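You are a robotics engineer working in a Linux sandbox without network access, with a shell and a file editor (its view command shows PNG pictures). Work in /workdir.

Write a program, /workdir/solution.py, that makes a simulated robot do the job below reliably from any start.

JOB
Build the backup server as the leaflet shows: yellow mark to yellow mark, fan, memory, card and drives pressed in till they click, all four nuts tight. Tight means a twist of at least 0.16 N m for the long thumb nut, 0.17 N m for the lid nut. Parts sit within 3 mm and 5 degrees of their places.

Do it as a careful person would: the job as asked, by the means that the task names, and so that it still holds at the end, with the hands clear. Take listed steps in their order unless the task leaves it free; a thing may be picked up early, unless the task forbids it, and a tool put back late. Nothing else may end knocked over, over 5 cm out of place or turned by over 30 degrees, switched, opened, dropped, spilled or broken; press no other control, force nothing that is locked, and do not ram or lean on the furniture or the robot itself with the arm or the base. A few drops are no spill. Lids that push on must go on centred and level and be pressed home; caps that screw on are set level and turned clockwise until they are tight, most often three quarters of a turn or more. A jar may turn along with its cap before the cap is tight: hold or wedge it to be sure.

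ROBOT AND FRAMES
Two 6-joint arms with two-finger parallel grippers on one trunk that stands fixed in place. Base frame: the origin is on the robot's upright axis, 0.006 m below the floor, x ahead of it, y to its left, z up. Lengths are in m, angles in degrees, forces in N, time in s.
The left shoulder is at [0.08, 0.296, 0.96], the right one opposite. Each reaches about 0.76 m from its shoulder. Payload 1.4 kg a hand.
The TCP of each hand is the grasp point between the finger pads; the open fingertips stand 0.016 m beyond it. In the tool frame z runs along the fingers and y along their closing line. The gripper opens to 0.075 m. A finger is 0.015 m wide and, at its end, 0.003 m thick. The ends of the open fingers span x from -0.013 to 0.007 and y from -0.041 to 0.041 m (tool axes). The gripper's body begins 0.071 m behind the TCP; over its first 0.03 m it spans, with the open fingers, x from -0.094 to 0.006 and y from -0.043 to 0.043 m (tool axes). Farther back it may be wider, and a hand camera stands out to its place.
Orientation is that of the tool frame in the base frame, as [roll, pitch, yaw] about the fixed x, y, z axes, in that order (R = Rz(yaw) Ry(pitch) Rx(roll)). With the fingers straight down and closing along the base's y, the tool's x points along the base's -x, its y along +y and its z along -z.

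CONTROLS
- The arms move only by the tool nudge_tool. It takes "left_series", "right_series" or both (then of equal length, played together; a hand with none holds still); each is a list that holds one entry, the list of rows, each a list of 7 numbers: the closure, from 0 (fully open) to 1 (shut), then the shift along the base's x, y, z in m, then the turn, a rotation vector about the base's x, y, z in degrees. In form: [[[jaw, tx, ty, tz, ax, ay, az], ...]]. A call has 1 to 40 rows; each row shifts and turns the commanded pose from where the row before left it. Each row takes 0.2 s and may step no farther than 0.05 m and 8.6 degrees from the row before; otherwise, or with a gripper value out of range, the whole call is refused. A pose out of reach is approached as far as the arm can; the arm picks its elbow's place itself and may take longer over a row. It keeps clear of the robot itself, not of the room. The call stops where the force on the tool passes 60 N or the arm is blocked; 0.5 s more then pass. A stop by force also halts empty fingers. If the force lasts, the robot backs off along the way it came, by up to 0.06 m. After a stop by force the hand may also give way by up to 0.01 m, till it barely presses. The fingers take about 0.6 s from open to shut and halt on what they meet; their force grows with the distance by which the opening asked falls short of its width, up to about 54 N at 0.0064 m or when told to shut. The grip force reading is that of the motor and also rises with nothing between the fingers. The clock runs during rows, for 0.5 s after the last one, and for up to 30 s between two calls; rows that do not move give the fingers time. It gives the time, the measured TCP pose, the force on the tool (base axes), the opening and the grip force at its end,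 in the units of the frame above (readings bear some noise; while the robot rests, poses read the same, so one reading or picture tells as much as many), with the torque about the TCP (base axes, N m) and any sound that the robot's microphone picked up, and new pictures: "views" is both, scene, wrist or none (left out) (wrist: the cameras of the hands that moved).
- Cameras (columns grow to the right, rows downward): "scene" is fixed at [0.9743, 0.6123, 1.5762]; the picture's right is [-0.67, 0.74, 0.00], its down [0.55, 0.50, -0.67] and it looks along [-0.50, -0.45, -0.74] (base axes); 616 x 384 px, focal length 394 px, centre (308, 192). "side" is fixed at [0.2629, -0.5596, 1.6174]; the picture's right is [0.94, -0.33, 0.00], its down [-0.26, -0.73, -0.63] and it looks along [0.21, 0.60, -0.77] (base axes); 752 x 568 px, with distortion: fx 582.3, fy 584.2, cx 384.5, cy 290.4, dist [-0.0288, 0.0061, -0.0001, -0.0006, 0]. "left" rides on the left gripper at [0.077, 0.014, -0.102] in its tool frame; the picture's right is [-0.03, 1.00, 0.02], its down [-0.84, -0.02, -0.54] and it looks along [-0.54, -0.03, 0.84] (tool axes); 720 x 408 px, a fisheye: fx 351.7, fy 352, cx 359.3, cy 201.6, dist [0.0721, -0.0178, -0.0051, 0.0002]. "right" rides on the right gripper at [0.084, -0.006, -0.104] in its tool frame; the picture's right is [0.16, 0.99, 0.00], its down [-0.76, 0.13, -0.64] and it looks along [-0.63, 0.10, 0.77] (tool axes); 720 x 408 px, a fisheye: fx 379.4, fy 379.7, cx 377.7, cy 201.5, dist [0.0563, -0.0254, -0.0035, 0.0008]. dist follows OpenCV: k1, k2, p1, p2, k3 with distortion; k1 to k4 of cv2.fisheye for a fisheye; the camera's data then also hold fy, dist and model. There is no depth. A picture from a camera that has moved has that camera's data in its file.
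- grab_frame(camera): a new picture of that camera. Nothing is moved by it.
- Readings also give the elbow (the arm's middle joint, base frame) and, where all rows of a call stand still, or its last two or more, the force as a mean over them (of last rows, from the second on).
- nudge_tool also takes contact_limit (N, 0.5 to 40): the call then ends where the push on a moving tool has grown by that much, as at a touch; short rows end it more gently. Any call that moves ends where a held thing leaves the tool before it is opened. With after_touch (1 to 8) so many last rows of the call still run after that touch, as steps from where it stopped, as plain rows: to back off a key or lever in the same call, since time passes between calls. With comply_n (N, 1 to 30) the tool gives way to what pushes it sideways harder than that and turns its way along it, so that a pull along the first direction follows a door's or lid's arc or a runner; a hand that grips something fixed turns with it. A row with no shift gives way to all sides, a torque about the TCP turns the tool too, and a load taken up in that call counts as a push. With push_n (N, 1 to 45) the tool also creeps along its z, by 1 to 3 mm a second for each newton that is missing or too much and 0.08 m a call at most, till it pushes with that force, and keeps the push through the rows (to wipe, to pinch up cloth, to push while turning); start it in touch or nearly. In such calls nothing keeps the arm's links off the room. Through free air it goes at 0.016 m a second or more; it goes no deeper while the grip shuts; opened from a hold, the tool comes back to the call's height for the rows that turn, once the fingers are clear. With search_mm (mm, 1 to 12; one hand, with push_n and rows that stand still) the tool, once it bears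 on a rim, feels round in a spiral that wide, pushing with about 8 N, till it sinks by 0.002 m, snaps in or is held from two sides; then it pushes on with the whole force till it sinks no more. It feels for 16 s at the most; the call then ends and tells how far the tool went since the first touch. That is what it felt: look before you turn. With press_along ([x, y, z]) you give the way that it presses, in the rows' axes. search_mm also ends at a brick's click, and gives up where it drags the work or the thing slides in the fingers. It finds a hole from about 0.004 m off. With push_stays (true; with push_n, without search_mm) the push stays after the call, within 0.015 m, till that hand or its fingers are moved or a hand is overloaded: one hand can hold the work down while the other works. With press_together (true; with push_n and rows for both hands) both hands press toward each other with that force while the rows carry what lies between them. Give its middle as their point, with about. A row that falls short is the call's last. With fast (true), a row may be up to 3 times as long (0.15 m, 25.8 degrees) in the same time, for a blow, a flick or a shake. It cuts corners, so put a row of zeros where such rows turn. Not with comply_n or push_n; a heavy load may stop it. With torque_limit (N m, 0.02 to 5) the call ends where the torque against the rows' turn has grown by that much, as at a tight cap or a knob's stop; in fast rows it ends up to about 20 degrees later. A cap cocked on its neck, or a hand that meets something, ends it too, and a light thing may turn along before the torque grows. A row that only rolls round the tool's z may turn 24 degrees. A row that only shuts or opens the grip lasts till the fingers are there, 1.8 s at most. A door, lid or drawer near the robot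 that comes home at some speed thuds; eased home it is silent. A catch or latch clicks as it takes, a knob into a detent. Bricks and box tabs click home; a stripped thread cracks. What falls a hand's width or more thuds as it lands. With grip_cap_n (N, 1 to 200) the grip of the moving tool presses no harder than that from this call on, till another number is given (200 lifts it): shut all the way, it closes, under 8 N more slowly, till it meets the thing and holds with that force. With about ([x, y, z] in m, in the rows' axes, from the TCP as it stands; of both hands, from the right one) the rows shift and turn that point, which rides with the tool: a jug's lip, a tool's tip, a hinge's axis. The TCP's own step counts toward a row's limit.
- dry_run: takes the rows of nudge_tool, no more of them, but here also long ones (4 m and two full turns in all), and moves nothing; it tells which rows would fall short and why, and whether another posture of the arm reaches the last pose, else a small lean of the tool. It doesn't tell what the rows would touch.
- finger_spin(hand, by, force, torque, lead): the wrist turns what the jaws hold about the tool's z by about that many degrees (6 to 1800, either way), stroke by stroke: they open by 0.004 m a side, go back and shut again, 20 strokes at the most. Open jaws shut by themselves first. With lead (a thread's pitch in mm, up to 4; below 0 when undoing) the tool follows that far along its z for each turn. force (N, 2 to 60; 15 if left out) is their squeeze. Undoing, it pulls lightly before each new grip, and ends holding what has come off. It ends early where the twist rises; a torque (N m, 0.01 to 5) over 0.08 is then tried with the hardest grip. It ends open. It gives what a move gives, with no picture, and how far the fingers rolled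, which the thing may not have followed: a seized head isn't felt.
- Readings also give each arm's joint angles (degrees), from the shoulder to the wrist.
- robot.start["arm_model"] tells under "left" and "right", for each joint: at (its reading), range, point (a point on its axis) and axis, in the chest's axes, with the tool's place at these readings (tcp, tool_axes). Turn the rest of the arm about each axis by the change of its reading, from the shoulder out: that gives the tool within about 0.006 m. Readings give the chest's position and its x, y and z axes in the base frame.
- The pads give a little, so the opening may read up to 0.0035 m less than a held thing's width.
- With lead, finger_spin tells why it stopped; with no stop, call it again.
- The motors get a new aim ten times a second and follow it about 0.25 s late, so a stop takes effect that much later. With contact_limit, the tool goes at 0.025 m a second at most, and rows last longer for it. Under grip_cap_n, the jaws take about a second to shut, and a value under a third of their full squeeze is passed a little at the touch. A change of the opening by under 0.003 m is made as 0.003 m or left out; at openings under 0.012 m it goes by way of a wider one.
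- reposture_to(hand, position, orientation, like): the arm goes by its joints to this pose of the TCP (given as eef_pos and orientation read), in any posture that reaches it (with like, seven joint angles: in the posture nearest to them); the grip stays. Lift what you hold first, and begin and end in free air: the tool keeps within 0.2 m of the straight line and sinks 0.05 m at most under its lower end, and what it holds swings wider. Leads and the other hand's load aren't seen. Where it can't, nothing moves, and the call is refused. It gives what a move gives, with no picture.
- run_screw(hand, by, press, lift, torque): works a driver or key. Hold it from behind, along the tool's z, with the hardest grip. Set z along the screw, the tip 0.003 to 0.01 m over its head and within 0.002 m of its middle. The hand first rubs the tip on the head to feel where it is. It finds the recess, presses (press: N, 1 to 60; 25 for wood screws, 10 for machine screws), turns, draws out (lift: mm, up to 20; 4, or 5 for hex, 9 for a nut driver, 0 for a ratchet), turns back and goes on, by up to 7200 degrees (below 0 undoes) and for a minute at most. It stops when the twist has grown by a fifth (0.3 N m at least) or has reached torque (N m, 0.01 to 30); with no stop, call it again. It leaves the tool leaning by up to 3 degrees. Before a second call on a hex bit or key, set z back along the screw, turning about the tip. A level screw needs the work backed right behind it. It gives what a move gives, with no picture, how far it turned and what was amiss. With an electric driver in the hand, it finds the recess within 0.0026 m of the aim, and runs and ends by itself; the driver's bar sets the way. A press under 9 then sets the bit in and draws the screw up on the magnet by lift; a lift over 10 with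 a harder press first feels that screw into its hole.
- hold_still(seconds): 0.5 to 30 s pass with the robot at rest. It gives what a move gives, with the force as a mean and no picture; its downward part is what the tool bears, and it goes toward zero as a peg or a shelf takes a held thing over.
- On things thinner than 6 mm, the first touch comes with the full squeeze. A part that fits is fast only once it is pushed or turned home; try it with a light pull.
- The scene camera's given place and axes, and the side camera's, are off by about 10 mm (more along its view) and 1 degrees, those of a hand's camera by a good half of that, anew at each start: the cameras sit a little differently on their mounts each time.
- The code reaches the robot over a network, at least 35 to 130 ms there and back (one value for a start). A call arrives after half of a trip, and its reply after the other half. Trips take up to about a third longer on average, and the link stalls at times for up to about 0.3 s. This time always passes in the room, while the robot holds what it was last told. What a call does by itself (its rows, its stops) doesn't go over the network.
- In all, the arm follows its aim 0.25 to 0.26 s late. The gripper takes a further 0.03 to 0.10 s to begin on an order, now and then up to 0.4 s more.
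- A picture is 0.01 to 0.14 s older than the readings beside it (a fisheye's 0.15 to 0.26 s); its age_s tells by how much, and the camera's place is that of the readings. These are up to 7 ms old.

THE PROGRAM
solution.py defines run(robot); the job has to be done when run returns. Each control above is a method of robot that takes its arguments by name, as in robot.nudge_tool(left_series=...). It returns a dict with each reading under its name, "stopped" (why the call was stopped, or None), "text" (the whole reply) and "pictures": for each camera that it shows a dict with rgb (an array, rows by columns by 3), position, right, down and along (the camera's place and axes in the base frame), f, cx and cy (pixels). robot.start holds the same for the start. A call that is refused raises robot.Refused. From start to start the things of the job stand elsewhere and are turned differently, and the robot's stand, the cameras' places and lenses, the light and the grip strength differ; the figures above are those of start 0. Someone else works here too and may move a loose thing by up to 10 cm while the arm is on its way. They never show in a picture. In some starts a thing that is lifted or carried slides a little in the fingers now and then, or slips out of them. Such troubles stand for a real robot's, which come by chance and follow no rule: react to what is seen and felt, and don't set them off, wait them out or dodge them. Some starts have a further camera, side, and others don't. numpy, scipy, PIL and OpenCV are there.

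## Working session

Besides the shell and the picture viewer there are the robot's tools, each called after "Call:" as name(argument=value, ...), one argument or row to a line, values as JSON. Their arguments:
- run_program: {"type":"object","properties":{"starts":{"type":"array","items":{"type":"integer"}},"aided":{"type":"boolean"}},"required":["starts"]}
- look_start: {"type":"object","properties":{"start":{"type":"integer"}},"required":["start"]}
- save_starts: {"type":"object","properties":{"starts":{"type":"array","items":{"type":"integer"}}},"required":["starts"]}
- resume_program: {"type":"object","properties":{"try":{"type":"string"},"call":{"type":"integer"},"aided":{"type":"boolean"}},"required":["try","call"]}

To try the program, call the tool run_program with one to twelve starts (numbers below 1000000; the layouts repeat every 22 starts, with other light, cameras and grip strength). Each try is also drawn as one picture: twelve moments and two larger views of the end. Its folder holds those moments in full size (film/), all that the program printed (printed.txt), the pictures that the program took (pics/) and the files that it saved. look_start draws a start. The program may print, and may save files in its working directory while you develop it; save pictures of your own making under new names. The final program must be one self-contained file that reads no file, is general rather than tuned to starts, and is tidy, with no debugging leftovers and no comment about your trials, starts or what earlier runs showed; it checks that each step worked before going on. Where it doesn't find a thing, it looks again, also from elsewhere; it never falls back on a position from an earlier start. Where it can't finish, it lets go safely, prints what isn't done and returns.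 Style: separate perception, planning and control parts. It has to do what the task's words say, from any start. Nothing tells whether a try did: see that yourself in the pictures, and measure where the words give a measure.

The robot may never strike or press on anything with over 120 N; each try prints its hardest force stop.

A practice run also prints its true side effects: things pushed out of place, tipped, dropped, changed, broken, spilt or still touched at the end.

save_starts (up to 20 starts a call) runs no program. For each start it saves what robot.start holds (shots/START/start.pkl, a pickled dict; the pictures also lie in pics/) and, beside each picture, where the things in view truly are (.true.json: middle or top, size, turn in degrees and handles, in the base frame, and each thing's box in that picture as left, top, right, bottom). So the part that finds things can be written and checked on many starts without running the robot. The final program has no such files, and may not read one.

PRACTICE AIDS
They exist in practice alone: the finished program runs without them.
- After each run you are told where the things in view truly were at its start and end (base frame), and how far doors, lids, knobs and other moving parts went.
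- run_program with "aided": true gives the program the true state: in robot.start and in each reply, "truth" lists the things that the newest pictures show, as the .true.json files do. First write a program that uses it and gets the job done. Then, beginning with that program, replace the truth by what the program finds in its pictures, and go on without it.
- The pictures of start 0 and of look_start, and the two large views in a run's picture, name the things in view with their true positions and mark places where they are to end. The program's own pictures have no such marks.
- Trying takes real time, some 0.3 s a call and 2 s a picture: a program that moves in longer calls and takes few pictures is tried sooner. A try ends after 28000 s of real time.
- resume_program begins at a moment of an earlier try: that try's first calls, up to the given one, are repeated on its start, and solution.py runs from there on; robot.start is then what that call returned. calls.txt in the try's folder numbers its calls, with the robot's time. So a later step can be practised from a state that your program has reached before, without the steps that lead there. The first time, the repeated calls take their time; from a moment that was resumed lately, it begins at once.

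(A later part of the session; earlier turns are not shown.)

```bash
cd /workdir; cat src/o_fitting.py src/p_nuts.py
```

```text
# =============================================================================
# Control: fitting a part into its seat
# =============================================================================

TOUCH = 3.0
WEDGED = 3.2 * MM


def offset(place=(0, 0, 0), spin=(0, 0, 0)):
    return np.r_[place, spin].astype(float)


def star_strokes(first, count, radius):
    """Aims that criss-cross a growing circle and turn a part of that radius to and fro."""
    for k in range(first, first + count):
        reach = min(1 + 0.15 * k, 3.2) * MM
        yield offset(reach * turn(Z, 153 * k)[:3, 0], 0.4 * reach * np.sin(1.9 * k) / radius * Z)


class Fitting:
    """A part that goes with a hand, and its seat. Offsets are steps from home, in the frame's axes."""

    def __init__(self, hands, arm, part, seat, twin):
        self.hands, self.rig, self.scene = hands, hands.rig, hands.scene
        self.arm, self.part, self.seat, self.twin = arm, part, seat, twin
        self.entered = seat.entered * MM * self.scene.scale
        self.radius = norm(part.kind.model.corners[:, :2]).max()
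        self.watchers = [arm]

    @property
    def depth(self):
        """The height at which the part can first touch, or the fingertips if they reach below it."""
        return self.seat.depth * MM * self.scene.scale - min(0, carry(inverse(self.part.local), FINGERTIPS)[2] + MM)

    @property
    def is_fast(self):
        """Whether the part sits so fast that lifting it would lift the frame."""
        return self.seat.clicks and (self.rig.clicked or self.part.kind in ON_EDGE and self.offset()[2] < WEDGED)

    def offset(self):
        return step_between(self.twin, inverse(self.scene.seat_pose(self.seat)) @ self.part.pose)

    def tool_at(self, aim, height):
        return self.scene.seat_pose(self.seat) @ shift(z=height) @ stepped(self.twin, aim) @ inverse(self.part.local)

    def miss(self, aim):
        """How far the part is beside an aim, at its worse end."""
        step = self.offset() - aim
        return norm(step[:2]) + (0 if self.part.kind.round else 0.7 * self.radius * abs(step[5]))

    def look(self):
        """Tells whether both the part and the server were seen."""
        self.part.loosen(0.01 * IN_FINGERS)
        self.arm.tool.loosen(doubt(1, 0.4))
        self.scene.frame.loosen(doubt((0.2, 0.2, 0), (0, 0, 0.1)))
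        seen = self.rig.look(self.watchers, self.scene.landmarks() + [self.part])
        return self.part in seen and len(seen) > 1

    def post_watcher(self):
        """Brings the other hand's camera to the side of the seat."""
        skin, other = self.part.kind.model.skin, self.scene.other(self.arm)
        foot = thinned(skin[skin[:, 2] < skin[:, 2].min() + MM], self.radius / 2)
        foot = (foot + MM * (unit(foot * (1, 1, 0)) - Z)) * self.scene.scale
        posted = self.hands.watch(other, carry(shift(z=self.depth + 5 * MM) @ self.scene.seat_pose(self.seat) @ self.twin, foot))
        self.watchers = [self.arm, other] if posted else [self.arm]

    def come_over(self):
        low = self.tool_at(offset(), self.depth + 0.01)
        self.rig.travel(self.arm, raised(self.arm, low, 0.008 + 0.1 * self.radius, 0.2))
        self.post_watcher()
        self.part.loosen(doubt((2, 0.5, 2), (0.5, 3, 0.3)))

    def hover(self, height, tolerance):
        """Holds the part that high over its seat, looking and correcting till it is seen to be there."""
        for _ in range(4):
            if not (self.look() or self.look()):
                raise Setback(f'the {self.part.kind.name} cannot be seen over its seat')
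            uneven = abs(self.offset()[2] - height) + self.radius * norm(self.offset()[3:5])
            if self.miss(offset()) < tolerance and uneven < 2 * tolerance + 1.5 * MM:
                return
            self.rig.settle(self.arm, self.tool_at(offset(), height), 0.6 * tolerance, 4)

    def touch_down(self, aim, height):
        """Lowers the part till it bears lightly on what is at that height."""
        self.rig.lead({self.arm: [self.tool_at(aim, height - 2 * MM)]}, 0.003)
        self.bear(aim, -TOUCH * Z)

    def land(self):
        self.hover(self.depth + 7 * MM + 0.05 * self.radius, 3 * MM)
        self.hover(self.depth + 2 * MM + 0.015 * self.radius, MM)
        self.touch_down(offset(), self.depth)

    def bear(self, aim, force):
        """Leads the part to an offset at its present height, where it presses with a force (the frame's axes)."""
        pose = self.tool_at(aim, self.offset()[2])
        self.rig.lead({self.arm: [pose]}, 0.004, self.scene.frame.pose[:3, :3] @ force, self.part.pose[:3, 3])

    def rub(self, strokes, until):
        """Slides the part about till it has sunk to a height, with as much drag as its friction needs."""
        drag, bias = 0.6, offset()
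        for aim in strokes:
            here = self.offset()
            if here[2] < until or norm(here[:2]) > 6 * MM:
                return
            way = unit((aim - here)[:3] * (1, 1, 0))
            self.bear(aim + bias, drag * way - TOUCH * Z)
            miss = (aim - self.offset())[:3] * (1, 1, 0)
            drag = np.clip(drag + 0.15 * miss @ way / MM, 0, 3)
            bias = np.clip(bias + offset(0.3 * miss), -3 * MM, 3 * MM)

    def sink(self):
        """Takes the part, once it has entered, as far down as it goes under a light push."""
        heights = [np.inf, self.offset()[2]]
        for k in range(14):
            self.bear(self.offset() * (0.7, 0.7, 0, 0, 0, 0.5), 0.5 * turn(Z, 153 * k)[:3, 0] - 1.5 * TOUCH * Z)
            heights.append(self.offset()[2])
            if heights[-3] - heights[-1] < 0.7 * MM:
                return

    def enter(self):
        """Feels the part into its seat; where it doesn't go, lifts it and begins anew."""
        for _ in range(4):
            self.land()
            self.bear(offset(), -TOUCH * Z)
            self.rub(star_strokes(0, 18, self.radius), self.entered)
            if self.offset()[2] < self.entered:
                self.sink()
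            self.look()
            play = (4 if self.part.kind in ON_EDGE else 2.2) * MM
            if self.is_fast or self.offset()[2] < self.entered and norm(self.offset()[:2]) < play:
                return
            self.rig.lead({self.arm: [shift(z=self.depth + 0.014 - self.offset()[2]) @ self.arm.tool.pose]}, 0.005)
        raise Setback(f'the {self.part.kind.name} does not go into its seat')

    def centre(self, aim):
        """Lifts the part off and sets it on again till it is seen to bear where it is aimed."""
        bias = offset()
        for _ in range(4):
            if self.miss(aim) > MM:
                height = self.offset()[2]
                self.rig.settle(self.arm, self.tool_at(aim + bias, height + 3 * MM), 0.5 * MM, 4)
                self.touch_down(aim + bias, height)
                self.look()
                bias += 0.6 * (aim - self.offset()) * (1, 1, 0, 0, 0, 1)

    def straighten(self):
        """Sets the part upright in its slot, where it has room to lean."""
        bias = offset()
        for _ in range(3):
            if norm(self.offset()[3:5]) > np.radians(2):
                self.bear(bias, -TOUCH * Z)
                self.look()
                bias -= 0.6 * np.clip(self.offset(), -0.1, 0.1) * (0, 0, 0, 1, 1, 0)

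    def press(self):
        if self.hands.press_on(self.arm, carry(self.arm.tool.pose, PADS)):
            self.hands.park(self.scene.other(self.arm))
            self.hands.press_on(self.arm, carry(self.arm.tool.pose, PADS))
            self.post_watcher()
        self.part.loosen(doubt((1, 0, 2), (0, 1.5, 0)))
        self.look()

    def press_in(self):
        """Presses the part in till it clicks or stands safely; where it doesn't go, tries a little to either side."""
        across, thin = unit(np.cross(Z, self.seat.slot)), self.part.kind in THIN
        for aside in 0, 1.3, -1.3, 0, 2.2, -2.2:
            if thin and not self.is_fast:
                self.centre(offset(aside * MM * across))
            if not self.rig.clicked:
                self.press()
            if thin and self.is_fast:
                self.straighten()
            if self.rig.clicked or (self.is_fast and aside < 0 if thin else self.offset()[2] < self.entered):
                return
        raise Setback(f'the {self.part.kind.name} does not go into its slot')

    def lay(self):
        """Stands the fingertips on the rim of the seat, so that the part between them can drop in."""
        self.land()
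        for _ in range(4):
            self.look()
            if norm(self.offset()[:2]) < 0.5 * MM:
                return
            self.rub([offset()] * 3, -np.inf)


# =============================================================================
# Control: running a nut down its stud
# =============================================================================

PITCH = 0.8 * MM
RUNNING_GRIP = 25
SNUG, TIGHT = 0.18, 0.34  # N m as read, with the wrist's own friction


class Spanner:
    """A hand that turns a nut clockwise, stroke by stroke. Its angles count about the stud."""

    def __init__(self, hands, nut, seat):
        self.hands, self.rig, self.scene = hands, hands.rig, hands.scene
        self.nut, self.seat = nut, seat
        self.hold, self.angles = widest_stroke(self.scene, nut, seat)
        self.arm = self.hold.arm
        self.height = self.seen_height()

    def seen_height(self):
        return (inverse(self.scene.seat_pose(self.seat)) @ self.nut.pose)[2, 3]

    def tool_at(self, angles):
        return self.scene.seat_pose(self.seat) @ shift(z=max(self.height, 0)) @ turn(Z, angles) @ self.hold.pose

    def twist(self, angles, **options):
        """Turns through the angles, bearing down a little, and gives the twist (N m) that is left against it."""
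        self.rig.lead({self.arm: self.tool_at(angles)}, 0.04, -1.5 * Z, self.arm.tool.pose[:3, 3], **options)
        return self.arm.torque[2]

    def grip(self, force):
        self.rig.shut(self.arm, force)
        if abs(self.arm.opening - self.hold.width) > 4.5 * MM:
            raise Setback(f'the fingers have missed the {self.nut.kind.name}')

    def stroke(self):
        """Grips, turns, lets go and swings back. Gives the twist that was met."""
        rig, arm = self.rig, self.arm
        self.grip(RUNNING_GRIP)
        met = self.twist(self.angles[1:], fast=True)
        self.height -= PITCH * np.ptp(self.angles) / 360
        rig.open(arm, self.hold.width + PICK_SPREAD)
        rig.lead({arm: self.tool_at(self.angles[::-1])}, 0.04, fast=True)
        rig.settle(arm, self.tool_at(self.angles[0]), 1.5 * MM, 2)
        return met

    def come_on(self):
        self.hands.park(self.scene.other(self.arm))
        self.rig.travel(self.arm, self.tool_at(self.angles[0]) @ shift(z=-APPROACH), self.hold.width + PICK_SPREAD)
        self.rig.look([self.arm], self.scene.landmarks() + [self.nut])
        self.height = self.seen_height()
        for back in 0.7 * APPROACH, 0:
            self.rig.settle(self.arm, self.tool_at(self.angles[0]) @ shift(z=-back), MM, 2)

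    def tighten(self):
        """Twists a little at a time with the hardest grip, and tells whether the nut has withstood enough."""
        self.grip(FULL_GRIP)
        tight = any(self.twist(self.angles[:1] - angle) > TIGHT for angle in (3, 4.5, 6, 8, 11, 15, 20, 27))
        self.rig.open(self.arm, self.hold.width + PICK_SPREAD)
        self.rig.settle(self.arm, self.tool_at(self.angles[0]), 1.5 * MM, 2)
        return tight

    def run_down(self):
        """Turns the nut till it is tight, or has had more turns than its height calls for."""
        self.come_on()
        tight = False
        while not tight and self.height > -2.5 * MM:
            met = self.stroke()
            tight = (met > SNUG and self.height < 3 * MM or self.height < -1.5 * MM) and self.tighten()
        self.hands.withdraw(self.arm)
        return tight
```

```bash
cd /workdir; cat src/z_job.py
```

```text
# =============================================================================
# The job
# =============================================================================

# Stations of the left and the right camera over the table: bearing, radius, height, tilt, lean and roll.
HALF_SWEEP = [((-5, 0.30, 0.94, -12, 0, 0), (42, 0.33, 0.94, -5, 0, -20)),
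              ((0, 0.42, 0.95, 8, -15, 80), (30, 0.46, 0.95, 15, 10, -90)),
              ((0, 0.44, 0.95, 10, 10, -80), (20, 0.44, 0.95, 10, -10, 70))]
SWEEP = np.array([[(-22, 0.36, 0.94, 0, -10, 70)] * 2, *HALF_SWEEP, *(pair[::-1] for pair in HALF_SWEEP[::-1]),
                  [(-40, 0.26, 0.95, -12, 0, 0)] * 2])
TRIES = 7


class Job:
    """The leaflet's steps in their order, each checked before the next."""

    def __init__(self, robot):
        self.scene = Scene(robot.start)
        self.rig = Rig(robot, self.scene)
        self.hands = Hands(self.rig)
        self.sweeps = 0
        self.board_home = None
        self.placed, self.clicked, self.done = {}, set(), set()

    def look_round(self):
        """Surveys the table with the free hands, each time from other places."""
        free = [arm for arm in self.scene.arms if not arm.load]
        for arm in self.scene.arms if self.scene.frame.found else []:
            self.hands.park(arm)
        for arm in free:
            self.rig.open(arm)
        change = np.sin(2.2 * self.sweeps) * np.array([(10, 0.02, 0, 8, 0, 25), (-10, 0.02, 0, 8, 0, -25)])
        self.sweeps += 1
        Survey(self.scene, self.rig.sweep(free, SWEEP + change)).find_all()

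    def find(self, things, sweeps):
        for _ in range(sweeps):
            if not all(thing.found for thing in things):
                self.look_round()

    def bring_frame(self, stage):
        """Slides the frame to where the arms can do a stage, after putting aside what lies in its way."""
        scene, hands = self.scene, self.hands
        self.empty_hands()
        for _ in range(4):
            way = frame_way(scene, stage)
            if not way:
                return
            for part in in_the_way(scene, way):
                hold = way_aside(scene, part, way)[0]
                hands.pick(hold, part)
                hands.set_down(hold.arm, way_aside(scene, part, way, present_hold(hold.arm))[1])
            hands.slide(scene.frame, first_leg(way))

    def bring_board(self, seats):
        """Slides the parts board for a while, if parts for these seats are too far off on it or shut in behind it."""
        board = self.scene.board
        way = board_way(self.scene, seats) if board.found else []
        if way:
            self.board_home = way[0] if self.board_home is None else self.board_home
            self.hands.slide(board, first_leg(way))

    def return_board(self):
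        board = self.scene.board
        for _ in range(2):
            if self.board_home is not None and norm(step_between(board.pose, self.board_home) * (1, 1, 0, 0, 0, 0.1)) > 0.025:
                self.hands.slide(board, [board.pose, self.board_home])

    def fetch(self, seat):
        """Gets a part for the seat into a hand that can seat it, and gives their fitting."""
        scene, hands = self.scene, self.hands
        for _ in range(6):
            if not any(arm.load for arm in scene.arms):
                self.pick_for(seat)
            arm, = (arm for arm in scene.arms if arm.load)
            move = Itinerary(scene, arm.load, seat).from_hold(present_hold(arm))
            if move.action == SEAT:
                return Fitting(hands, arm, arm.load, seat, move.target)
            if move.action is None:
                break
            (hands.hand_over if move.action == HAND_OVER else hands.set_down)(arm, move.target)
        raise Setback(f'the {seat.kind.name} does not come to lie right in a hand')

    def pick_for(self, seat):
        scene = self.scene
        self.find([part for part in scene.parts if part.kind is seat.kind], 1)
        moves = {part: Itinerary(scene, part, seat).from_rest() for part in scene.loose_parts() if part.kind is seat.kind}
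        if not any(move.action for move in moves.values()):
            self.bring_board([seat])
            raise Setback(f'no {seat.kind.name} was within reach')
        part = min(moves, key=lambda part: moves[part].cost)
        self.hands.pick(moves[part].hold, part)

    def fit(self, fitting, *steps):
        """Takes a part through the steps of its fitting, and leaves it in its seat."""
        seat = fitting.seat
        self.rig.clicked = seat in self.clicked
        try:
            for step in steps:
                step()
        except Setback:
            if not fitting.is_fast:
                raise
        self.placed[seat] = fitting.part
        self.hands.let_go(fitting.arm, self.scene.frame)
        self.inspect(seat, fitting.watchers)

    def place(self, seat):
        self.clicked.discard(seat)
        fitting = self.fetch(seat)
        fitting.come_over()
        steps = [fitting.lay] if seat.kind is PROCESSOR else [fitting.enter] + [fitting.press_in] * seat.clicks
        self.fit(fitting, *steps)

    def press_again(self, seat):
        """Takes a new hold on a thin part where it stands, to set it upright and press it in."""
        part = self.placed[seat]
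        hold = Itinerary(self.scene, part, seat).best_hold()
        self.hands.take(hold, part)
        del self.placed[seat]
        fitting = Fitting(self.hands, hold.arm, part, seat, np.eye(4))
        self.fit(fitting, fitting.post_watcher, fitting.look, fitting.straighten, fitting.press, fitting.press_in)

    def errors(self, seat):
        """How far the part in a seat is from home: sideways, upwards, and in degrees."""
        part, home = self.placed[seat], self.scene.seat_pose(seat)
        step = step_between(home, part.pose)
        return norm(step[:2]), step[2], part.kind.apart(home, part.pose)

    def inspect(self, seat, arms):
        """Looks at the part in a seat; one that has come out of it counts as loose again."""
        scene, part = self.scene, self.placed[seat]
        if self.rig.clicked and seat.clicks:
            self.clicked.add(seat)
            part.put(scene.frame, scene.seat_pose(seat), doubt((0.7, 0.7, 1.2), 0.8 + 4 * unit(np.array(seat.slot))))
        self.rig.clicked = False
        seen = self.hands.examine(arms, part)
        aside, height, angle = self.errors(seat)
        if aside > 4.5 * MM or height > (seat.entered + 2) * MM or angle > 20 or not (seen or seat in self.clicked):
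            del self.placed[seat]
            part.ride_on(scene.table, doubt(2, 5))
            part.parent = part.parent if seen else None
            raise Setback(f'the {part.kind.name} has not stayed in its seat')

    def bed_in(self, seat):
        """Rubs the processor about under the fingertips, so that it drops off the rim of its socket."""
        scene, part = self.scene, self.placed[seat]
        hold = touch_on(scene, part, seat)
        self.hands.touch(hold, part)
        part.ride_on(hold.arm.tool, doubt(0, 0))
        try:
            fitting = Fitting(self.hands, hold.arm, part, seat, np.eye(4))
            fitting.rub(star_strokes(6, 8, fitting.radius), -np.inf)
            self.rig.lead({hold.arm: [hold.arm.tool.pose]})
        finally:
            part.put(scene.frame, scene.seat_pose(seat), doubt(1.5, 2))
        self.hands.withdraw(hold.arm)
        self.rig.open(hold.arm)
        self.inspect(seat, [hold.arm])

    def press_home(self, seat):
        """Presses a part down with the fingertips, towards its higher end."""
        part = self.placed[seat]
        end = np.array(seat.slot) * MM
        hold = touch_on(self.scene, part, seat, end * np.clip(part.pose[2, :3] @ end / (3 * MM), -0.6, 0.6))
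        self.hands.touch(hold, part)
        self.hands.press_on(hold.arm, carry(hold.arm.tool.pose, FINGERTIPS))
        self.hands.withdraw(hold.arm)
        part.loosen(doubt((0.5, 0.5, 3), 2))
        self.inspect(seat, [hold.arm])

    def screw_down(self, seat):
        spanner = Spanner(self.hands, self.placed[seat], seat)
        tight = spanner.run_down()
        self.placed[seat].put(self.scene.frame, self.scene.seat_pose(seat), doubt((0.5, 0.5, 1.5 if tight else 5), 1))
        self.inspect(seat, [spanner.arm])
        if not tight:
            raise Setback(f'the {seat.kind.name} is not tight yet')

    def is_home(self, seat):
        aside, height, angle = self.errors(seat)
        return aside < 3 * MM and height < 2.8 * MM and angle < 4 and (seat in self.clicked or not seat.clicks)

    def install(self, seat):
        if seat in self.done:
            self.done.remove(seat)
            self.inspect(seat, [])
        if seat not in self.placed:
            self.place(seat)
        if seat.kind is PROCESSOR:
            self.bed_in(seat)
        elif seat.kind.round:
            self.screw_down(seat)
        elif seat.clicks and not self.is_home(seat):
            (self.press_again if seat.kind in THIN else self.press_home)(seat)
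        elif not self.is_home(seat):
            self.placed.pop(seat).ride_on(self.scene.table, doubt(1, 2))
        if seat not in self.placed or not self.is_home(seat):
            raise Setback(f'the {seat.kind.name} is not home yet')
        self.done.add(seat)

    def recover(self):
        """Gets the hands into free air, and sees what they still hold."""
        for arm in self.scene.arms:
            with suppress(Setback):
                if not arm.load:
                    self.rig.open(arm, arm.opening + RELEASE_SPREAD)
                if arm.tool.pose[2, 3] < self.scene.table.pose[2, 3] + 0.16:
                    self.rig.lead({arm: [raised(arm, arm.tool.pose, 0.035, 0)]})
                if arm.load:
                    self.hands.check_load(arm)

    def empty_hands(self):
        """Sets down in the open what the hands hold."""
        for arm in self.scene.arms:
            if arm.load:
                self.hands.set_down(arm, way_aside(self.scene, arm.load, [self.scene.frame.pose] * 2, present_hold(arm))[1])

    def persist(self, step, *arguments, tries=TRIES):
        """Tries a step till it works, taking stock anew now and then, and tells whether it did."""
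        for attempt in range(tries):
            self.scene.variety = min(attempt, 3)
            try:
                if attempt % 3 == 2 and any(arm.load and arm.load.kind in DETOURS[STAND] for arm in self.scene.arms):
                    self.empty_hands()
                if attempt and (attempt % 3 == 2 or step != self.install):
                    self.look_round()
                step(*arguments)
                return True
            except Setback as setback:
                print(f'Setback: {setback}.')
                self.recover()
        return False

    def build(self):
        """Goes through the stages. Before the lid goes on, the parts that can be knocked aslant are checked again."""
        self.find(self.scene.things, 2)
        self.find([self.scene.frame], 2)
        for stage in STAGES if self.scene.frame.found else []:
            self.persist(self.bring_frame, stage, tries=4)
            if stage in (SLOTS, BAYS):
                self.persist(self.bring_board, stage, tries=3)
            if not all(self.persist(self.install, seat) for seat in stage + SLOTS * (stage is BAYS)):
                return
            self.persist(self.return_board, tries=4)

    def finish(self):
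        """Lets go, puts the board back, gets the hands clear, and tells what is left undone."""
        for step in self.empty_hands, self.return_board, *(partial(self.hands.park, arm) for arm in self.scene.arms):
            with suppress(Setback):
                step()
        undone = [seat.kind.name for seat in SEATS if seat not in self.done]
        print(f'Not done: {", ".join(undone)}.' if undone else 'The server is built.')


def run(robot):
    job = Job(robot)
    job.build()
    job.finish()
```

```bash
cd /workdir; cat src/k_frame.py; cat dev/logs.py dev/e2.py dev/sq.sh dev/sy.sh
```

```text
# =============================================================================
# Planning: where the frame and the parts board have to stand
# =============================================================================

FRAME_BLOCK = Model([box(130, 98, (0, 110), BLACK)], spacing=500)
HOPELESS = 45.0


def footprint_gaps(thing, poses, body):
    """How far, seen from above, an oblong thing at each of the poses stays from a body (below 0: overlap)."""
    half = thing.kind.model.corners.max(0) * thing.scale
    hull = ConvexHull(carry(body.pose, body.model.corners * body.scale)[:, :2])
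    own = carry(poses, [half * (a, b, 0) for a, b in pairs(SIDES, SIDES)])[..., :2]
    theirs = carry(inverse(poses), np.pad(hull.points[hull.vertices], ((0, 0), (0, 1))))
    return np.maximum((own @ hull.equations[:, :2].T + hull.equations[:, 2]).min(-2).max(-1),
                      (np.maximum(theirs.min(-2), -theirs.max(-2)) - half)[..., :2].max(-1))


def least_costs(poses, choices):
    """For each pose of a thing the cost of the best choice: an arm, tool poses in the thing's axes, and their own costs."""
    least = np.full(len(poses), HOPELESS)
    for arm, tools, costs in choices:
        for tool, cost in zip(tools[costs < HOPELESS], costs[costs < HOPELESS]):
            better = least > cost
            least[better] = np.minimum(least[better], cost + 1.6 * strain(arm, poses[better] @ tool))
    return least


def building_costs(scene, seat, poses):
    """How awkward a seat is to fill with the frame at each of these poses."""
    part, choices = scene.parts[SEATS.index(seat)], []
    server = [scene.frame, *scene.riders(scene.frame)]
    for arm in scene.arms:
        grasps, widths, costs = grasps_for(arm, part)
        fetching = DETOUR * (1 if part.kind in DETOURS[STAND] else 2)
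        if part.found and len(part.kind.twins) == 1:
            fetching = np.minimum(pick_costs(scene, arm, part, server)[0], fetching)
        elif part.middle[1] * arm.side > 0:
            fetching = 0
        costs = costs + fetching + leverage_costs(seat, grasps) * (4 if part.kind.round else 1)
        tools = scene.seat_pose(seat) @ part.kind.twins[::3 if part.kind.round else 1, None] @ grasps
        costs = crowding_costs(arm, tools, costs, widths + RELEASE_SPREAD, [thing.body() for thing in server], 3 * MM)
        choices.append((arm, inverse(scene.frame.pose) @ shift(z=0.01) @ tools, costs))
    return least_costs(poses, choices)


def fetching_costs(scene, part, poses):
    """How awkward a part is to take with the parts board at each of these poses, be it on the board or behind it."""
    if part.parent is scene.board:
        itineraries, choices = [Itinerary(scene, part, seat) for seat in SEATS if seat.kind is part.kind], []
        for arm in scene.arms:
            grasps = grasps_for(arm, part).poses
            onward = np.mean([np.minimum(way.direct[arm], 2 * DETOUR + min(way.least, 15)) for way in itineraries], 0)
            choices.append((arm, part.local @ grasps, onward + np.square(slant(part.pose @ grasps) / 25)))
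        return least_costs(poses, choices)
    arm, riders = scene.arms[int(part.middle[1] < 0)], scene.riders(scene.board)
    costs, grasps = pick_costs(scene, arm, part, riders)
    tools = scene.board.pose @ inverse(poses) @ part.pose @ grasps[costs.argmin()]
    hindered = hand_gaps(arm, tools, FULL_OPENING, [rider.body() for rider in riders]) < 0.015
    return np.minimum(np.where(hindered, pick_costs(scene, arm, part)[0].min(), costs.min()), HOPELESS)


def swept(way):
    """The poses all along a way over the table."""
    legs = [between(a, b, int(norm(step_between(a, b) * (1, 1, 0, 0, 0, 0.15)) / 0.012) + 1) for a, b in zip(way, way[1:])]
    return np.concatenate(legs)


def in_the_way(scene, way):
    """The loose parts that the frame would run into, or end up crowding."""
    def crowded(part):
        room = footprint_gaps(scene.frame, np.array([way[0], *swept(way)]), part.body())
        return room.min() < min(room[0] - 2 * MM, 0.018 if part.parent is scene.table else 0.003)

    return [part for part in scene.loose_parts() if part is not scene.lid and crowded(part)]


def sliding_ways(scene, thing, obstacles, overhang, costs_at):
    """Poses through which a thing can slide to where it costs less, the best first, with how the cost changes."""
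    cells, start = np.moveaxis(np.mgrid[-24:11, -16:17, -18:19], 0, -1), (24, 16, 18)
    poses = turn(Z, 6 * cells[..., 2]) @ thing.pose
    poses[..., :3, 3] = thing.pose[:3, 3] + cells * (0.01, 0.01, 0)
    room = np.min([footprint_gaps(thing, poses, other.body()) for other in obstacles if other.found], 0, initial=NEAR)
    safety = np.minimum(overhang - scene.overhang(carry(poses, thing.kind.model.corners * thing.scale)).max(-1),
                        footprint_gaps(thing, poses, scene.leaflet_body()) - 0.012)
    tolls = np.where(safety > min(safety[start] - MM, 0), 0.25 * np.exp(-room / (5 * MM)), np.inf)
    neighbours = np.moveaxis(np.mgrid[-1:2, -1:2, -1:2], 0, -1)
    strides, efforts = 0.12 * norm(neighbours * (1, 1, 3)), np.where(cells.any(-1), np.inf, 0)
    for _ in range(45):
        efforts = np.minimum(efforts, tolls + grey_erosion(efforts, structure=-strides, mode='nearest'))
    goals = np.argwhere((efforts < HOPELESS) & (room > 0.003) & (safety > 0) & (cells.sum(-1) % 2 == 1))
    staying, *costs = costs_at(np.array([thing.pose, *poses[tuple(goals.T)]]))
    changes = costs + efforts[tuple(goals.T)] - staying
    for index in np.argsort(changes):
        path = [goals[index]]
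        while tuple(path[-1]) != start:
            options = np.clip(path[-1] + neighbours[strides > 0], 0, np.array(efforts.shape) - 1)
            path.append(options[(efforts[tuple(options.T)] + strides[strides > 0]).argmin()])
        yield changes[index], [thing.pose] + [poses[tuple(cell)] for cell in path[:-1:2][::-1]]


def first_leg(way):
    """As much of a way as the hands can do in one hold."""
    turns = np.abs([np.degrees(step_between(way[0], pose)[5]) for pose in way])
    return way if turns.max() < 50 else way[:np.argmax(turns > turns.max() / 2 - 4) + 1]


def frame_way(scene, stage):
    """The frame's way to where the arms do this stage best, and the later ones well; none if it stands well enough."""
    def costs_at(poses):
        return sum((1 if seat in stage else 0.5) * building_costs(scene, seat, poses) for seat in SEATS[SEATS.index(stage[0]):])

    ways = itertools.islice(sliding_ways(scene, scene.frame, (scene.board, scene.lid_board, scene.lid), -0.012, costs_at), 40)
    return cheapest([(-4, []), *((cost + sum(2 if part.kind.round else 4 for part in in_the_way(scene, way)), way)
                                 for cost, way in ways)])[1]


def board_way(scene, seats):
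    """The parts board's way to where the parts for these seats are within easy reach; none if they are."""
    board = scene.board
    parts = [part for part in scene.loose_parts() if any(part.kind is seat.kind for seat in seats)]
    obstacles = [thing for thing in scene.things if thing.parent is scene.table and thing is not board]
    handles = [(arm, *sliding_grasps(scene, arm, board)[::2]) for arm in scene.arms]

    def costs_at(poses):
        upheaval = 15 * norm((poses - board.pose)[:, :3, 3]) + 6 * norm((poses - board.pose)[:, :3, 0])
        return upheaval + 0.5 * least_costs(poses, handles) + sum(fetching_costs(scene, part, poses) for part in parts)

    return cheapest([(-6, []), *itertools.islice(sliding_ways(scene, board, obstacles, 0.06, costs_at), 1)])[1]


def way_aside(scene, part, way, hold=None):
    """The hold (unless it is given) and the resting pose with which a part is best put out of the frame's way."""
    bodies = scene.bodies(without=[part]) + [Body(FRAME_BLOCK, pose, scene.scale) for pose in swept(way)[::-4]]
    options, takers = [(np.inf, None, None)], {arm: grasps_all_round(arm, part) for arm in scene.arms}
    takers = {arm: grasps._replace(costs=grasps.costs + slant(grasps.poses) / 15) for arm, grasps in takers.items()}
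    for arm in [hold.arm] if hold else scene.arms:
        costs, poses = (np.zeros(1), hold.pose[None]) if hold else pick_costs(scene, arm, part)
        best = np.argsort(costs)[:20]
        widths = np.array([hold.width]) if hold else grasps_for(arm, part).widths[best]
        onward, rests = set_down_costs(scene, arm, part, poses[best], widths, takers, bodies)
        options += [(cost, Hold(arm, *grasp), rest) for cost, rest, *grasp in zip(costs[best] + onward, rests, poses[best], widths)]
    cost, hold, rest = cheapest(options)
    if not np.isfinite(cost):
        raise Setback(f'the {part.kind.name} cannot be put out of the way')
    return hold, rest


def sliding_grasps(scene, arm, thing):
    """The grasps on the frame's posts or the parts board's block, as far as what rides on the thing leaves room."""
    poses, widths, _ = grasps_for(arm, thing)
    poses, riders = poses.copy(), [part.body() for part in scene.riders(thing)]
    poses[:, :2, 3] *= thing.scale / (round(thing.scale * 50) / 50)
    costs = crowding_costs(arm, thing.pose @ poses, np.square((slant(poses) - 15) / 35), widths + 2 * PICK_SPREAD, riders)
    return Grasps(poses, widths, costs)


def sliding_holds(scene, thing, way):
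    """Holds by which a thing can be slid all along a way: the frame by two posts, the board by its block."""
    bodies, options = scene.bodies(without=[thing, *scene.riders(thing)]), []
    for arm in scene.arms:
        poses, widths, costs = sliding_grasps(scene, arm, thing)
        costs = scene.varied(costs + holding_costs(arm, np.array(way)[:, None] @ poses, widths + 2 * PICK_SPREAD, bodies, 0.03).max(0))
        options.append([(costs[k], Hold(arm, poses[k], widths[k])) for k in np.argsort(costs)[:40] if np.isfinite(costs[k])])
    if thing is scene.board and any(options):
        return [cheapest(sum(options, []))[1]]

    def cost(choice):
        (left_cost, left), (right_cost, right) = choice
        return left_cost + right_cost + 10 * abs((way[0] @ (left.pose + right.pose))[1, 3] / 2 - way[0][1, 3])

    for (_, left), (_, right) in sorted(pairs(*options), key=cost):
        if norm(step_between(left.pose, right.pose)[:3]) > 0.1:
            spheres = (arm_spheres(arm, arm.linkage.angles_for(way @ pose), 0.04) for arm, pose, _ in (left, right))
            if min(sphere_gaps(a[None], b + (0, 0, 0, 0.01))[0] for a, b in zip(*spheres)) >= NEAR:
                return [left, right]
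    raise Setback(f'no hand gets a hold on the {thing.kind.name}')
# dev logging by wrapping
def wrap(cls,name):
    def deco(f):
        old=getattr(cls,name); setattr(cls,name,lambda s,*a,**k:f(s,lambda:old(s,*a,**k),*a,**k))
    return deco
D.o=[]; D.bear=[]; D.pics=True
def short(th): return th.kind.name.split()[-1][:5]
@wrap(Sight,'believe')
def _(s,go,node,f,*a,**k):
    if isinstance(node,Thing): D.o.append('%s:%s %.2f/%d d%.1f'%(s.arm.name[0],short(node),f.score,f.count,norm(sb(s.relative(node,1)[0],f.pose)[:3])))
    return go()
@wrap(Rig,'sights')
def _(s,go,arms):
    D.sights=go(); pickle.dump(s.scene,open('sc_%d.pkl'%D.n,'wb')); return D.sights
@wrap(Rig,'look')
def _(s,go,arms,things):
    D.o=[]; r=go(); say('  #%d look'%D.n,*D.o,*['MISS '+short(t) for t in things if t not in r])
    for si in D.sights: cv2.imwrite('o_%d%s.jpg'%(D.n,si.arm.name[0]),overlay(si,[t for t in things if t.found],k=2)[...,::-1])
    return r
def mmdeg(o): return np.r_[o[:3]*1e3,np.degrees(o[3:])].round(1)
def true_off(sc,part,seat):
    try: return (true_rel(sc,part)-np.r_[seat.place,0,0]).round(1)
    except Exception: return None
def flush():
    if D.bear:
        with open('rub.txt','a') as f: print('#%d'%D.n,'\n',np.array2string(np.array(D.bear).round(1).T,max_line_width=400),file=f)
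        say('     strokes',len(D.bear),'z',' '.join('%.1f'%b[2] for b in D.bear)); D.bear=[]
@wrap(Fitting,'look')
def _(s,go):
    flush(); b=mmdeg(s.offset()); r=go(); say('     was',b[:3],'est',mmdeg(s.offset()),'true',true_off(s.scene,s.part,s.seat)); return r
@wrap(Fitting,'bear')
def _(s,go,aim,force):
    go(); D.bear.append(np.r_[mmdeg(s.offset()),aim[:2]*1e3,force[:2],s.arm.force[2]])
@wrap(Hands,'watch')
def _(s,go,arm,points):
    t=time.process_time(); r=go(); e=arm.camera.pose[:3,3]-points.mean(0); o=s.scene.other(arm).camera.pose[:3,3]-points.mean(0)
    say('  vantage',r,'el %.0f d %.2f apart %.0f cpu %.1f'%(90-angle_between(e,Z),norm(e),angle_between(e,o),time.process_time()-t)); return r
@wrap(Hands,'grip')
def _(s,go,hold,part):
    say('  miss',sb(part.pose@hold.pose,hold.arm.tool.pose).round(1)); go(); say('  width %.1f/%.1f'%(hold.arm.opening*1e3,hold.width*1e3),D.last[hold.arm.name+'_gripper_force'])
@wrap(Rig,'lead')
def _(s,go,paths,stride=0,force=np.zeros(3),*a,**k):
    r=go()
    if norm(force)>8:
        for arm,p in paths.items(): say('     press',force[2],sb(p[-1],arm.tool.pose).round(1),arm.force)
    return r
@wrap(Spanner,'twist')
def _(s,go,angles,**k):
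    T0=s.arm.torque[2]; r=go(); say('     twist %.0f'%np.ptp(angles),'T %.2f>%.2f'%(T0,r),'lag',sb(s.tool_at(angles[-1]),s.arm.tool.pose).round(1),'h %.1f'%(s.height*1e3),'grip',D.last[s.arm.name+'_gripper_force'],'t',D.t); return r
_print=print
def print(*a,**k):
    if k: return _print(*a,**k)
    flush(); say('!!',*a)
    if not a[0].startswith('Setback'): _print(*a)
def gs(h): return '%s(lean %.0f off %.0f wedge %.0f)'%(h.arm.name[0],slant(h.pose),1e3*norm(carry(h.pose,FINGERTIPS)[:2]),90-angle_between(h.pose[:3,1],Z))
def true_err(sc,th):
    try:
        f=[t for t in D.truth if t['name']=='server frame'][0]; G=true_poses(f,FRAME,f['size'][0]/.26)[0]@inverse(sc.frame.pose); m=carry(G,th.middle)
        t=min((t for t in D.truth if t['name'].endswith(th.kind.name)),key=lambda t:norm(m-t['centre'])); return round(1e3*norm((m-t['centre'])[:2])),round(angle_between(th.pose[:3,2],Z)),t['tilt']
    except Exception: return 999,0,0
@wrap(Job,'look_round')
def _(s,go):
    go(); E={t:true_err(s.scene,t) if t.found else None for t in s.scene.things}; say('* survey #%d scale %.3f'%(D.n,s.scene.scale),*['%s:%s'%(short(t),e) for t,e in E.items() if not e or e[0]>12 or abs(e[1]-e[2])>9]); checkpoint(s,'survey')
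@wrap(Job,'persist')
def _(s,go,step,*a,**k):
    i=step==s.install; n=SEATS.index(a[0]) if i else step.__name__; say('* STEP' if i else '  step',n,a[0].kind.name if i else ''); r=go(); checkpoint(s,'p%s'%n); return r
@wrap(Job,'inspect')
def _(s,go,seat,arms):
    p=s.placed[seat]
    try: go()
    finally:
        if seat in s.placed: say('* => %s est %.1f %.1f %.1f'%(short(p),*np.array(s.errors(seat))*(1e3,1e3,1)),'true',true_off(s.scene,p,seat),'click',seat in s.clicked)
@wrap(Hands,'pick')
def _(s,go,hold,part): say('* pick #%d'%D.n,short(part),gs(hold),'slant %.0f'%slant(part.pose@hold.pose)); go(); say('  in hand',sb(inverse(hold.pose),part.local).round(1))
@wrap(Hands,'hand_over')
def _(s,go,arm,t): say('* hand over #%d'%D.n,gs(t)); go(); say('  in hand',sb(inverse(t.pose),t.arm.load.local).round(1))
@wrap(Hands,'set_down')
def _(s,go,arm,rest): p=arm.load; go(); say('* set down #%d'%D.n,rest[:3,3],'off',sb(rest,p.pose)[:3].round(),true_err(s.scene,p))
@wrap(Hands,'slide')
def _(s,go,th,way): go(); say('* slid #%d'%D.n,short(th),*[np.r_[p[:2,3],heading(p[:,0])] for p in(way[0],way[-1])],'off',sb(way[-1],th.pose).round()[[0,1,5]])
@wrap(Hands,'press_on')
def _(s,go,*a): r=go(); say('  pressed #%d'%D.n,s.rig.clicked,'hindered'*r); return r
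@wrap(Fitting,'come_over')
def _(s,go): go(); checkpoint((D.job,s),'ov%d'%SEATS.index(s.seat))
@wrap(Job,'build')
def _(s,go): D.job=s; go()
FAST=eval(open('/workdir/dev/fast.txt').read())
@wrap(Job,'screw_down')
def _(s,go,seat):
    if SEATS.index(seat) not in FAST: go()
@wrap(Job,'is_home')
def _(s,go,seat): return go() or SEATS.index(seat) in FAST
import sys,glob,os,time; sys.path.insert(0,'/workdir/dev')
os.environ.setdefault('OPENBLAS_NUM_THREADS','1')
from lg import *
cv2.setNumThreads(1)
for _f in sorted(glob.glob('/workdir/src/*.py')): exec(compile(open(_f).read(),_f,'exec'))
np.set_printoptions(precision=2,suppress=True,linewidth=200)
exec(open('/workdir/dev/aid.py').read())
exec(compile(open('/workdir/dev/harness.py').read(),'harness.py','exec'))
SURV=sorted((int(d.split('start')[1])%22,d.split('/')[-1]) for d in glob.glob('/workdir/runs/00[67]_start*'))
# sq.sh RUN START from to : looks just before/after strokes, presses and events
sh sy.sh $1 $2 $3 $4 220 | grep -v -e ' look ' -e checkpoint -e '^ miss' -e '^ width' | awk '/^ was/{ if(after){print; after=0} else held=$0; next} {if(held!=""&&$0~/strokes/)print held; held=""; print; after=($0~/strokes|pressed/)}' | sed 's/ was \[[^]]* \([^ ]*\)\] est/ z\1 est/'
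# sy.sh RUN START FROMCALL TOCALL : say.txt between calls
awk -v a=$3 -v b=$4 '{ if (match($0,/#[0-9]+/)) n=substr($0,RSTART+1,RLENGTH-1)+0; if (n>=a && n<=b) print }' /workdir/runs/$1_start$2/say.txt | sed 's/  */ /g; s/\[ /[/g; s/ \]/]/g; s/Setback: //' | cut -c1-${5:-170}
```

```bash
cd /workdir; sed -n 95,257p src/d_belief.py
```

```text
    def ride_on(self, parent, covariance):
        """Goes over to another parent where it is, give or take the covariance (that parent's axes)."""
        pose = self.pose
        slopes = step_axes(parent.pose).T @ (self.slopes(pose[:3, 3]) - parent.slopes(pose[:3, 3]))
        self.belief.restate(self.slots, slopes, covariance)
        self.parent, self.local = parent, inverse(parent.pose) @ pose

    def put(self, parent, pose, covariance):
        """Forgets what was known, and starts from this pose."""
        self.belief.restate(self.slots, np.zeros((6, len(self.belief))), covariance)
        self.parent, self.local = parent, inverse(parent.pose) @ pose

    def loosen(self, covariance):
        self.belief.covariance[self.slots, self.slots] += covariance


UPPER_ARM, FOREARM, WRIST = 0.264, float(np.hypot(0.245, 0.06)), 0.074
LINKS = (shift(), Z), (shift(0.02), Y), (shift(z=UPPER_ARM), Y), (shift(z=FOREARM), Y), (shift(z=WRIST), X), (shift(), Z)
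FLANGE_TO_TOOL = np.array([0.044, 0, 0.1662])
JOINT_LOW = np.array([-69, -60, 8, -74, -88, -117.5])
JOINT_HIGH = np.array([69, 115, 150, 101.5, 88, 117.5])


class Linkage:
    """An arm's joints: the angles that the motors read, and by how much the true ones differ."""

    def __init__(self, belief, side):
        self.belief = belief
        self.root = np.array([0.06, 0.3 * side, 0.9599])
        self.offsets = Numbers(belief, np.zeros(6), [1.2, 1.5, 1.5, 2.5, 2.5, 2.5])
        self.sag = Numbers(belief, np.zeros(6), [0, 1.5, 1.5, 2, 2, 2])
        self.read(np.zeros(6))

    def read(self, angles):
        self.angles = angles
        self.levers = self.weight_levers(angles)
        self.known = None, None

    def forward(self, angles):
        """The tool's pose at these angles (or at each row of them), and each joint's place and axis."""
        pose, joints = shift(*self.root), []
        for (link, axis), angle in zip(LINKS, angles.T):
            pose = pose @ link @ turn(axis, angle)
            joints.append((pose[..., :3, 3], pose[..., :3, :3] @ axis))
        return pose @ shift(*FLANGE_TO_TOOL), np.array(joints)

    def backward(self, poses):
        """The angles for a pose, or for each of many; the elbow's goes below 0 where it is out of reach."""
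        axes = poses[..., :3, :3]
        x, y, z = np.moveaxis(poses[..., :3, 3] - axes @ FLANGE_TO_TOOL - self.root, -1, 0)
        swing = np.arctan2(y, x)
        outward = np.cos(swing) * axes[..., 0, 2] + np.sin(swing) * axes[..., 1, 2]
        sideways = np.cos(swing)[..., None] * axes[..., 1, :] - np.sin(swing)[..., None] * axes[..., 0, :]
        pitch = np.arctan2(outward, axes[..., 2, 2]) % (2 * np.pi)
        out, up = np.hypot(x, y) - 0.02 - WRIST * np.sin(pitch), z - WRIST * np.cos(pitch)
        cosine = (out ** 2 + up ** 2 - UPPER_ARM ** 2 - FOREARM ** 2) / (2 * UPPER_ARM * FOREARM)
        elbow = np.arccos(np.clip(cosine, -1, 1))
        shoulder = np.arctan2(out, up) - np.arctan2(FOREARM * np.sin(elbow), UPPER_ARM + FOREARM * np.cos(elbow))
        return np.degrees(np.stack([swing, shoulder, elbow - np.maximum(cosine - 1, 0), pitch - shoulder - elbow,
                                    -np.arcsin(np.clip(sideways[..., 2], -1, 1)),
                                    np.arctan2(sideways[..., 0], sideways[..., 1])], -1))

    @staticmethod
    def weight_levers(angles):
        """The lever (m) of the hand's weight about each joint, less its usual one."""
        _, shoulder, elbow, wrist, lean, roll = np.moveaxis(np.radians(angles), -1, 0)
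        hand = (WRIST + 0.08 * np.cos(lean)) * np.sin(shoulder + elbow + wrist)
        forearm = FOREARM * np.sin(shoulder + elbow) + 0.6 * hand
        whole = UPPER_ARM * np.sin(shoulder) + 0.7 * forearm
        return np.stack([0 * roll, whole - 0.35, forearm - 0.25, hand, -0.08 * np.sin(lean), 0 * roll], -1)

    def angles_for(self, poses):
        """The readings at which the tool truly has these poses."""
        angles = self.backward(poses) - self.offsets.values
        return angles - self.sag.values * self.weight_levers(angles)

    def pose_at(self, angles):
        return self.forward(angles + self.offsets.values + self.sag.values * self.weight_levers(angles))[0]

    def chain(self):
        angles = self.angles + self.offsets.values + self.sag.values * self.levers
        if not np.array_equal(angles, self.known[0]):
            self.known = angles, self.forward(angles)
        return self.known[1]

    @property
    def pose(self):
        return self.chain()[0]

    def twists(self, point):
        """How a point riding on the tool shifts and turns for a degree of each joint."""
        places, axes = self.chain()[1].swapaxes(0, 1)
        return np.radians(np.c_[np.cross(axes, point - places), axes].T)

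    def slopes(self, point):
        slopes = np.zeros((6, len(self.belief)))
        slopes[:, self.offsets.slots] = self.twists(point)
        slopes[:, self.sag.slots] = slopes[:, self.offsets.slots] * self.levers
        return slopes


def read_pose(reply, name):
    roll, pitch, yaw = reply[name + '_orientation']
    return shift(*reply[name + '_eef_pos']) @ turn(Z, yaw) @ turn(Y, pitch) @ turn(X, roll)


class Arm:
    """One arm: its linkage, the tool with its play, and the camera on it."""

    PLAY = np.array([0.16, 0.07, 0.07, 0.12, 0.14, 0.14])

    def __init__(self, belief, name, start):
        self.belief, self.name = belief, name
        self.side = 1 if name == 'left' else -1
        self.linkage = Linkage(belief, self.side)
        self.tool = Node(belief, self.linkage, np.eye(4), doubt(0, 0))
        picture, camera = start['pictures'][name], np.eye(4)
        u, _, v = np.linalg.svd(np.array([picture['right'], picture['down'], picture['along']]).T)
        camera[:3, :3], camera[:3, 3] = u @ v, picture['position']
        mount = inverse(read_pose(start, name)) @ camera
        self.camera = Node(belief, self.tool, mount, step_axes(mount) @ doubt((4, 4, 8), 0.5) @ step_axes(mount).T)
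        self.reading, self.load = np.eye(4), None
        self.read(start)

    def read(self, reply):
        """Takes new readings. The farther the arm has gone, the less is left known of its play."""
        reading = read_pose(reply, self.name)
        step = step_between(self.reading, reading)
        self.reading, self.opening = reading, reply[self.name + '_grip_width']
        self.force, self.torque = np.array(reply[self.name + '_ft_force']), np.array(reply[self.name + '_wrist_torque'])
        self.linkage.read(self.linkage.backward(reading))
        travel = norm(step[:3]) + 0.15 * norm(step[3:])
        kept = np.exp(-travel / 0.06)
        twists = step_axes(self.linkage.pose).T @ self.linkage.twists(reading[:3, 3]) * self.PLAY
        fresh = (1 - kept ** 2) * (twists @ twists.T + doubt(0.4, 0)) + min(1, travel / MM) * doubt(0.25, 0.1)
        self.belief.restate(self.tool.slots, kept * np.eye(len(self.belief))[self.tool.slots], fresh)
        self.tool.local = stepped(np.eye(4), kept * step_between(np.eye(4), self.tool.local))

    def body(self):
        return Body(hand_model(self.side, round(self.opening / MM)), self.tool.pose, 1.0)


class Thing(Node):
    """A thing on the table, in a hand or in the server."""

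    def __init__(self, belief, kind, size):
        super().__init__(belief, None, np.eye(4), doubt(0, 0))
        self.kind, self.size = kind, size

    @property
    def found(self):
        return self.parent is not None

    @property
    def scale(self):
        return self.size.values[0]

    @property
    def middle(self):
        return carry(self.pose, self.kind.model.middle * self.scale)

    def body(self):
        return Body(self.kind.model, self.pose, self.scale)
```

```bash
cd /workdir/dev; sh sy.sh 017 85 96 165 200 | tail -32; echo; sh sq.sh 017 81 981 1100
```

```text
== checkpoint ov0 call 112 t 238.3 cpu 57
 #113 look l:frame 0.70/327 d6.6 r:proce 0.87/228 d0.9
 was [0.2 -4.5 31.9] est [1.3 -3.6 32.6 -1.4 -0.3 0.3] true [0. -5.5 42.8 1. 2.]
 #116 look r:frame 0.78/265 d11.9 l:frame 0.70/309 d4.1 r:proce 0.99/197 d0.4 l:proce 0.70/51 d1.9
 was [-0.2 0.9 11.] est [-0.7 -2.2 21.6 -1.6 0.4 -0.1] true [-1.1 -1.7 21.7 0. 2.]
 #118 look r:frame 0.77/259 d1.8 l:frame 0.72/297 d2.2 r:proce 0.99/205 d0.2 l:proce 0.72/70 d3.3
 was [1.3 -0.8 14.6] est [1.7 -0.3 15.3 -1.1 -0.3 -0.] true [1.8 -0.6 15. 0. 2.]
 #119 look r:frame 0.78/259 d0.2 l:frame 0.73/298 d1.7 r:proce 0.99/205 d0.3 l:proce 0.73/68 d2.0
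 was [1.7 -0.3 15.3] est [1.7 -0.3 15.4 -1.4 -0.2 -0.] true [1.8 -0.6 15. 0. 2.]
 #124 look r:frame 0.82/237 d2.7 l:frame 0.72/279 d1.3 r:proce 0.98/215 d0.5 l:proce 0.80/66 d1.6
 was [-0.4 1.8 5.7] est [0.1 1.9 7.7 0.1 0. 0.1] true [-0.2 2.2 8.3 0. 0.]
 #128 look r:frame 0.77/257 d2.3 l:frame 0.74/285 d1.1 r:proce 0.98/215 d0.4 l:proce 0.84/69 d2.4
 was [0.1 -0.2 8.4] est [-1. -1.3 10.2 -0.5 -0. -0.1] true [-1.1 -1.7 10.2 0. 0.]
 #132 look r:frame 0.79/253 d1.5 l:frame 0.75/277 d1.0 r:proce 0.99/215 d0.4 l:proce 0.82/70 d3.1
 was [-0.1 -0. 7.5] est [-0.9 -1. 8.8 -0.1 0.2 -0.2] true [-1.1 -0.7 9.2 0. 0.]
 strokes 1 z 6.1
 #139 look r:frame 0.80/253 d2.3 l:frame 0.73/279 d0.8 r:proce 0.98/215 d0.5 l:proce 0.83/68 d2.0
 was [0.5 1. 6.1] est [-0.5 1. 7.8 0.1 0.2 0.1] true [-1.2 1.2 8.3 0. 0.]
 strokes 3 z 7.5 7.4 7.7
 #143 look r:frame 0.80/256 d1.1 l:frame 0.75/278 d0.7 r:proce 0.98/215 d0.6 l:proce 0.85/68 d1.7
 was [0.2 0.4 7.7] est [-0.6 0.9 7.9 0.4 0.3 0.] true [-1.2 1.2 8.3 0. 1.]
 strokes 3 z 7.8 7.4 7.4
 #147 look r:frame 0.78/257 d0.4 l:frame 0.74/278 d0.7 r:proce 0.98/215 d0.6 l:proce 0.83/68 d2.1
 was [-0.6 0.8 7.4] est [-0.5 0.9 7.9 0.5 0.4 -0.] true [-1.2 1.2 8.3 0. 1.]
 strokes 3 z 7.6 7.9 7.2
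 #151 look r:frame 0.78/257 d0.7 l:frame 0.73/278 d0.6 r:proce 0.99/215 d0.6 l:proce 0.82/69 d2.5
 was [-0.4 1. 7.2] est [-0.5 0.9 7.9 0.5 0.4 0.] true [-1.2 1.2 8.3 0. 1.]
 #158 look r:frame 0.82/274 d4.9 l:frame 0.72/325 d0.6 r:proce 0.94/242 d6.9
 strokes 3 z 7.8 8.1 7.4
!! the processor has not stayed in its seat.
* pick #162 proce r(lean 0 off 0 wedge 0) slant 2
 #165 look r:proce 0.96/192 d7.8 MISS frame

* => drive est 0.2 0.1 0.1 true [-0.3 -0.2 1.5 0. 0.] click True
* STEP 9 backup drive
* pick #981 drive r(lean 0 off 0 wedge 0) slant 0
 in hand [2. 0.5 4.2 -2. -1.6 0.3]
 vantage True el 23 d 0.29 apart 77 cpu 0.1
 z39.6 est [-0.4 0.9 39.7 0.2 0. -0.2] true [-0.4 4.1 29.8 -180. 2.]
 strokes 3 z 36.4 34.4 33.4
 z33.4 est [1. -3.1 34.8 3. -0.2 0.1] true [0.2 -0.2 23.5 -180. 9.]
 #1067 nudge_tool stopped in row 7 (right hand): the held thing left the tool; the commanded pose is now the measured one | 
 vantage True el 22 d 0.25 apart 82 cpu 0.1
 vantage True el 34 d 0.20 apart 123 cpu 0.0
!! the backup drive has not stayed in its seat.
* survey #1097 scale 0.956 drive:(16, 10, 33)
* pick #1097 drive r(lean 10 off 1 wedge 0) slant 10
!! the backup drive is no longer where it was.
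```

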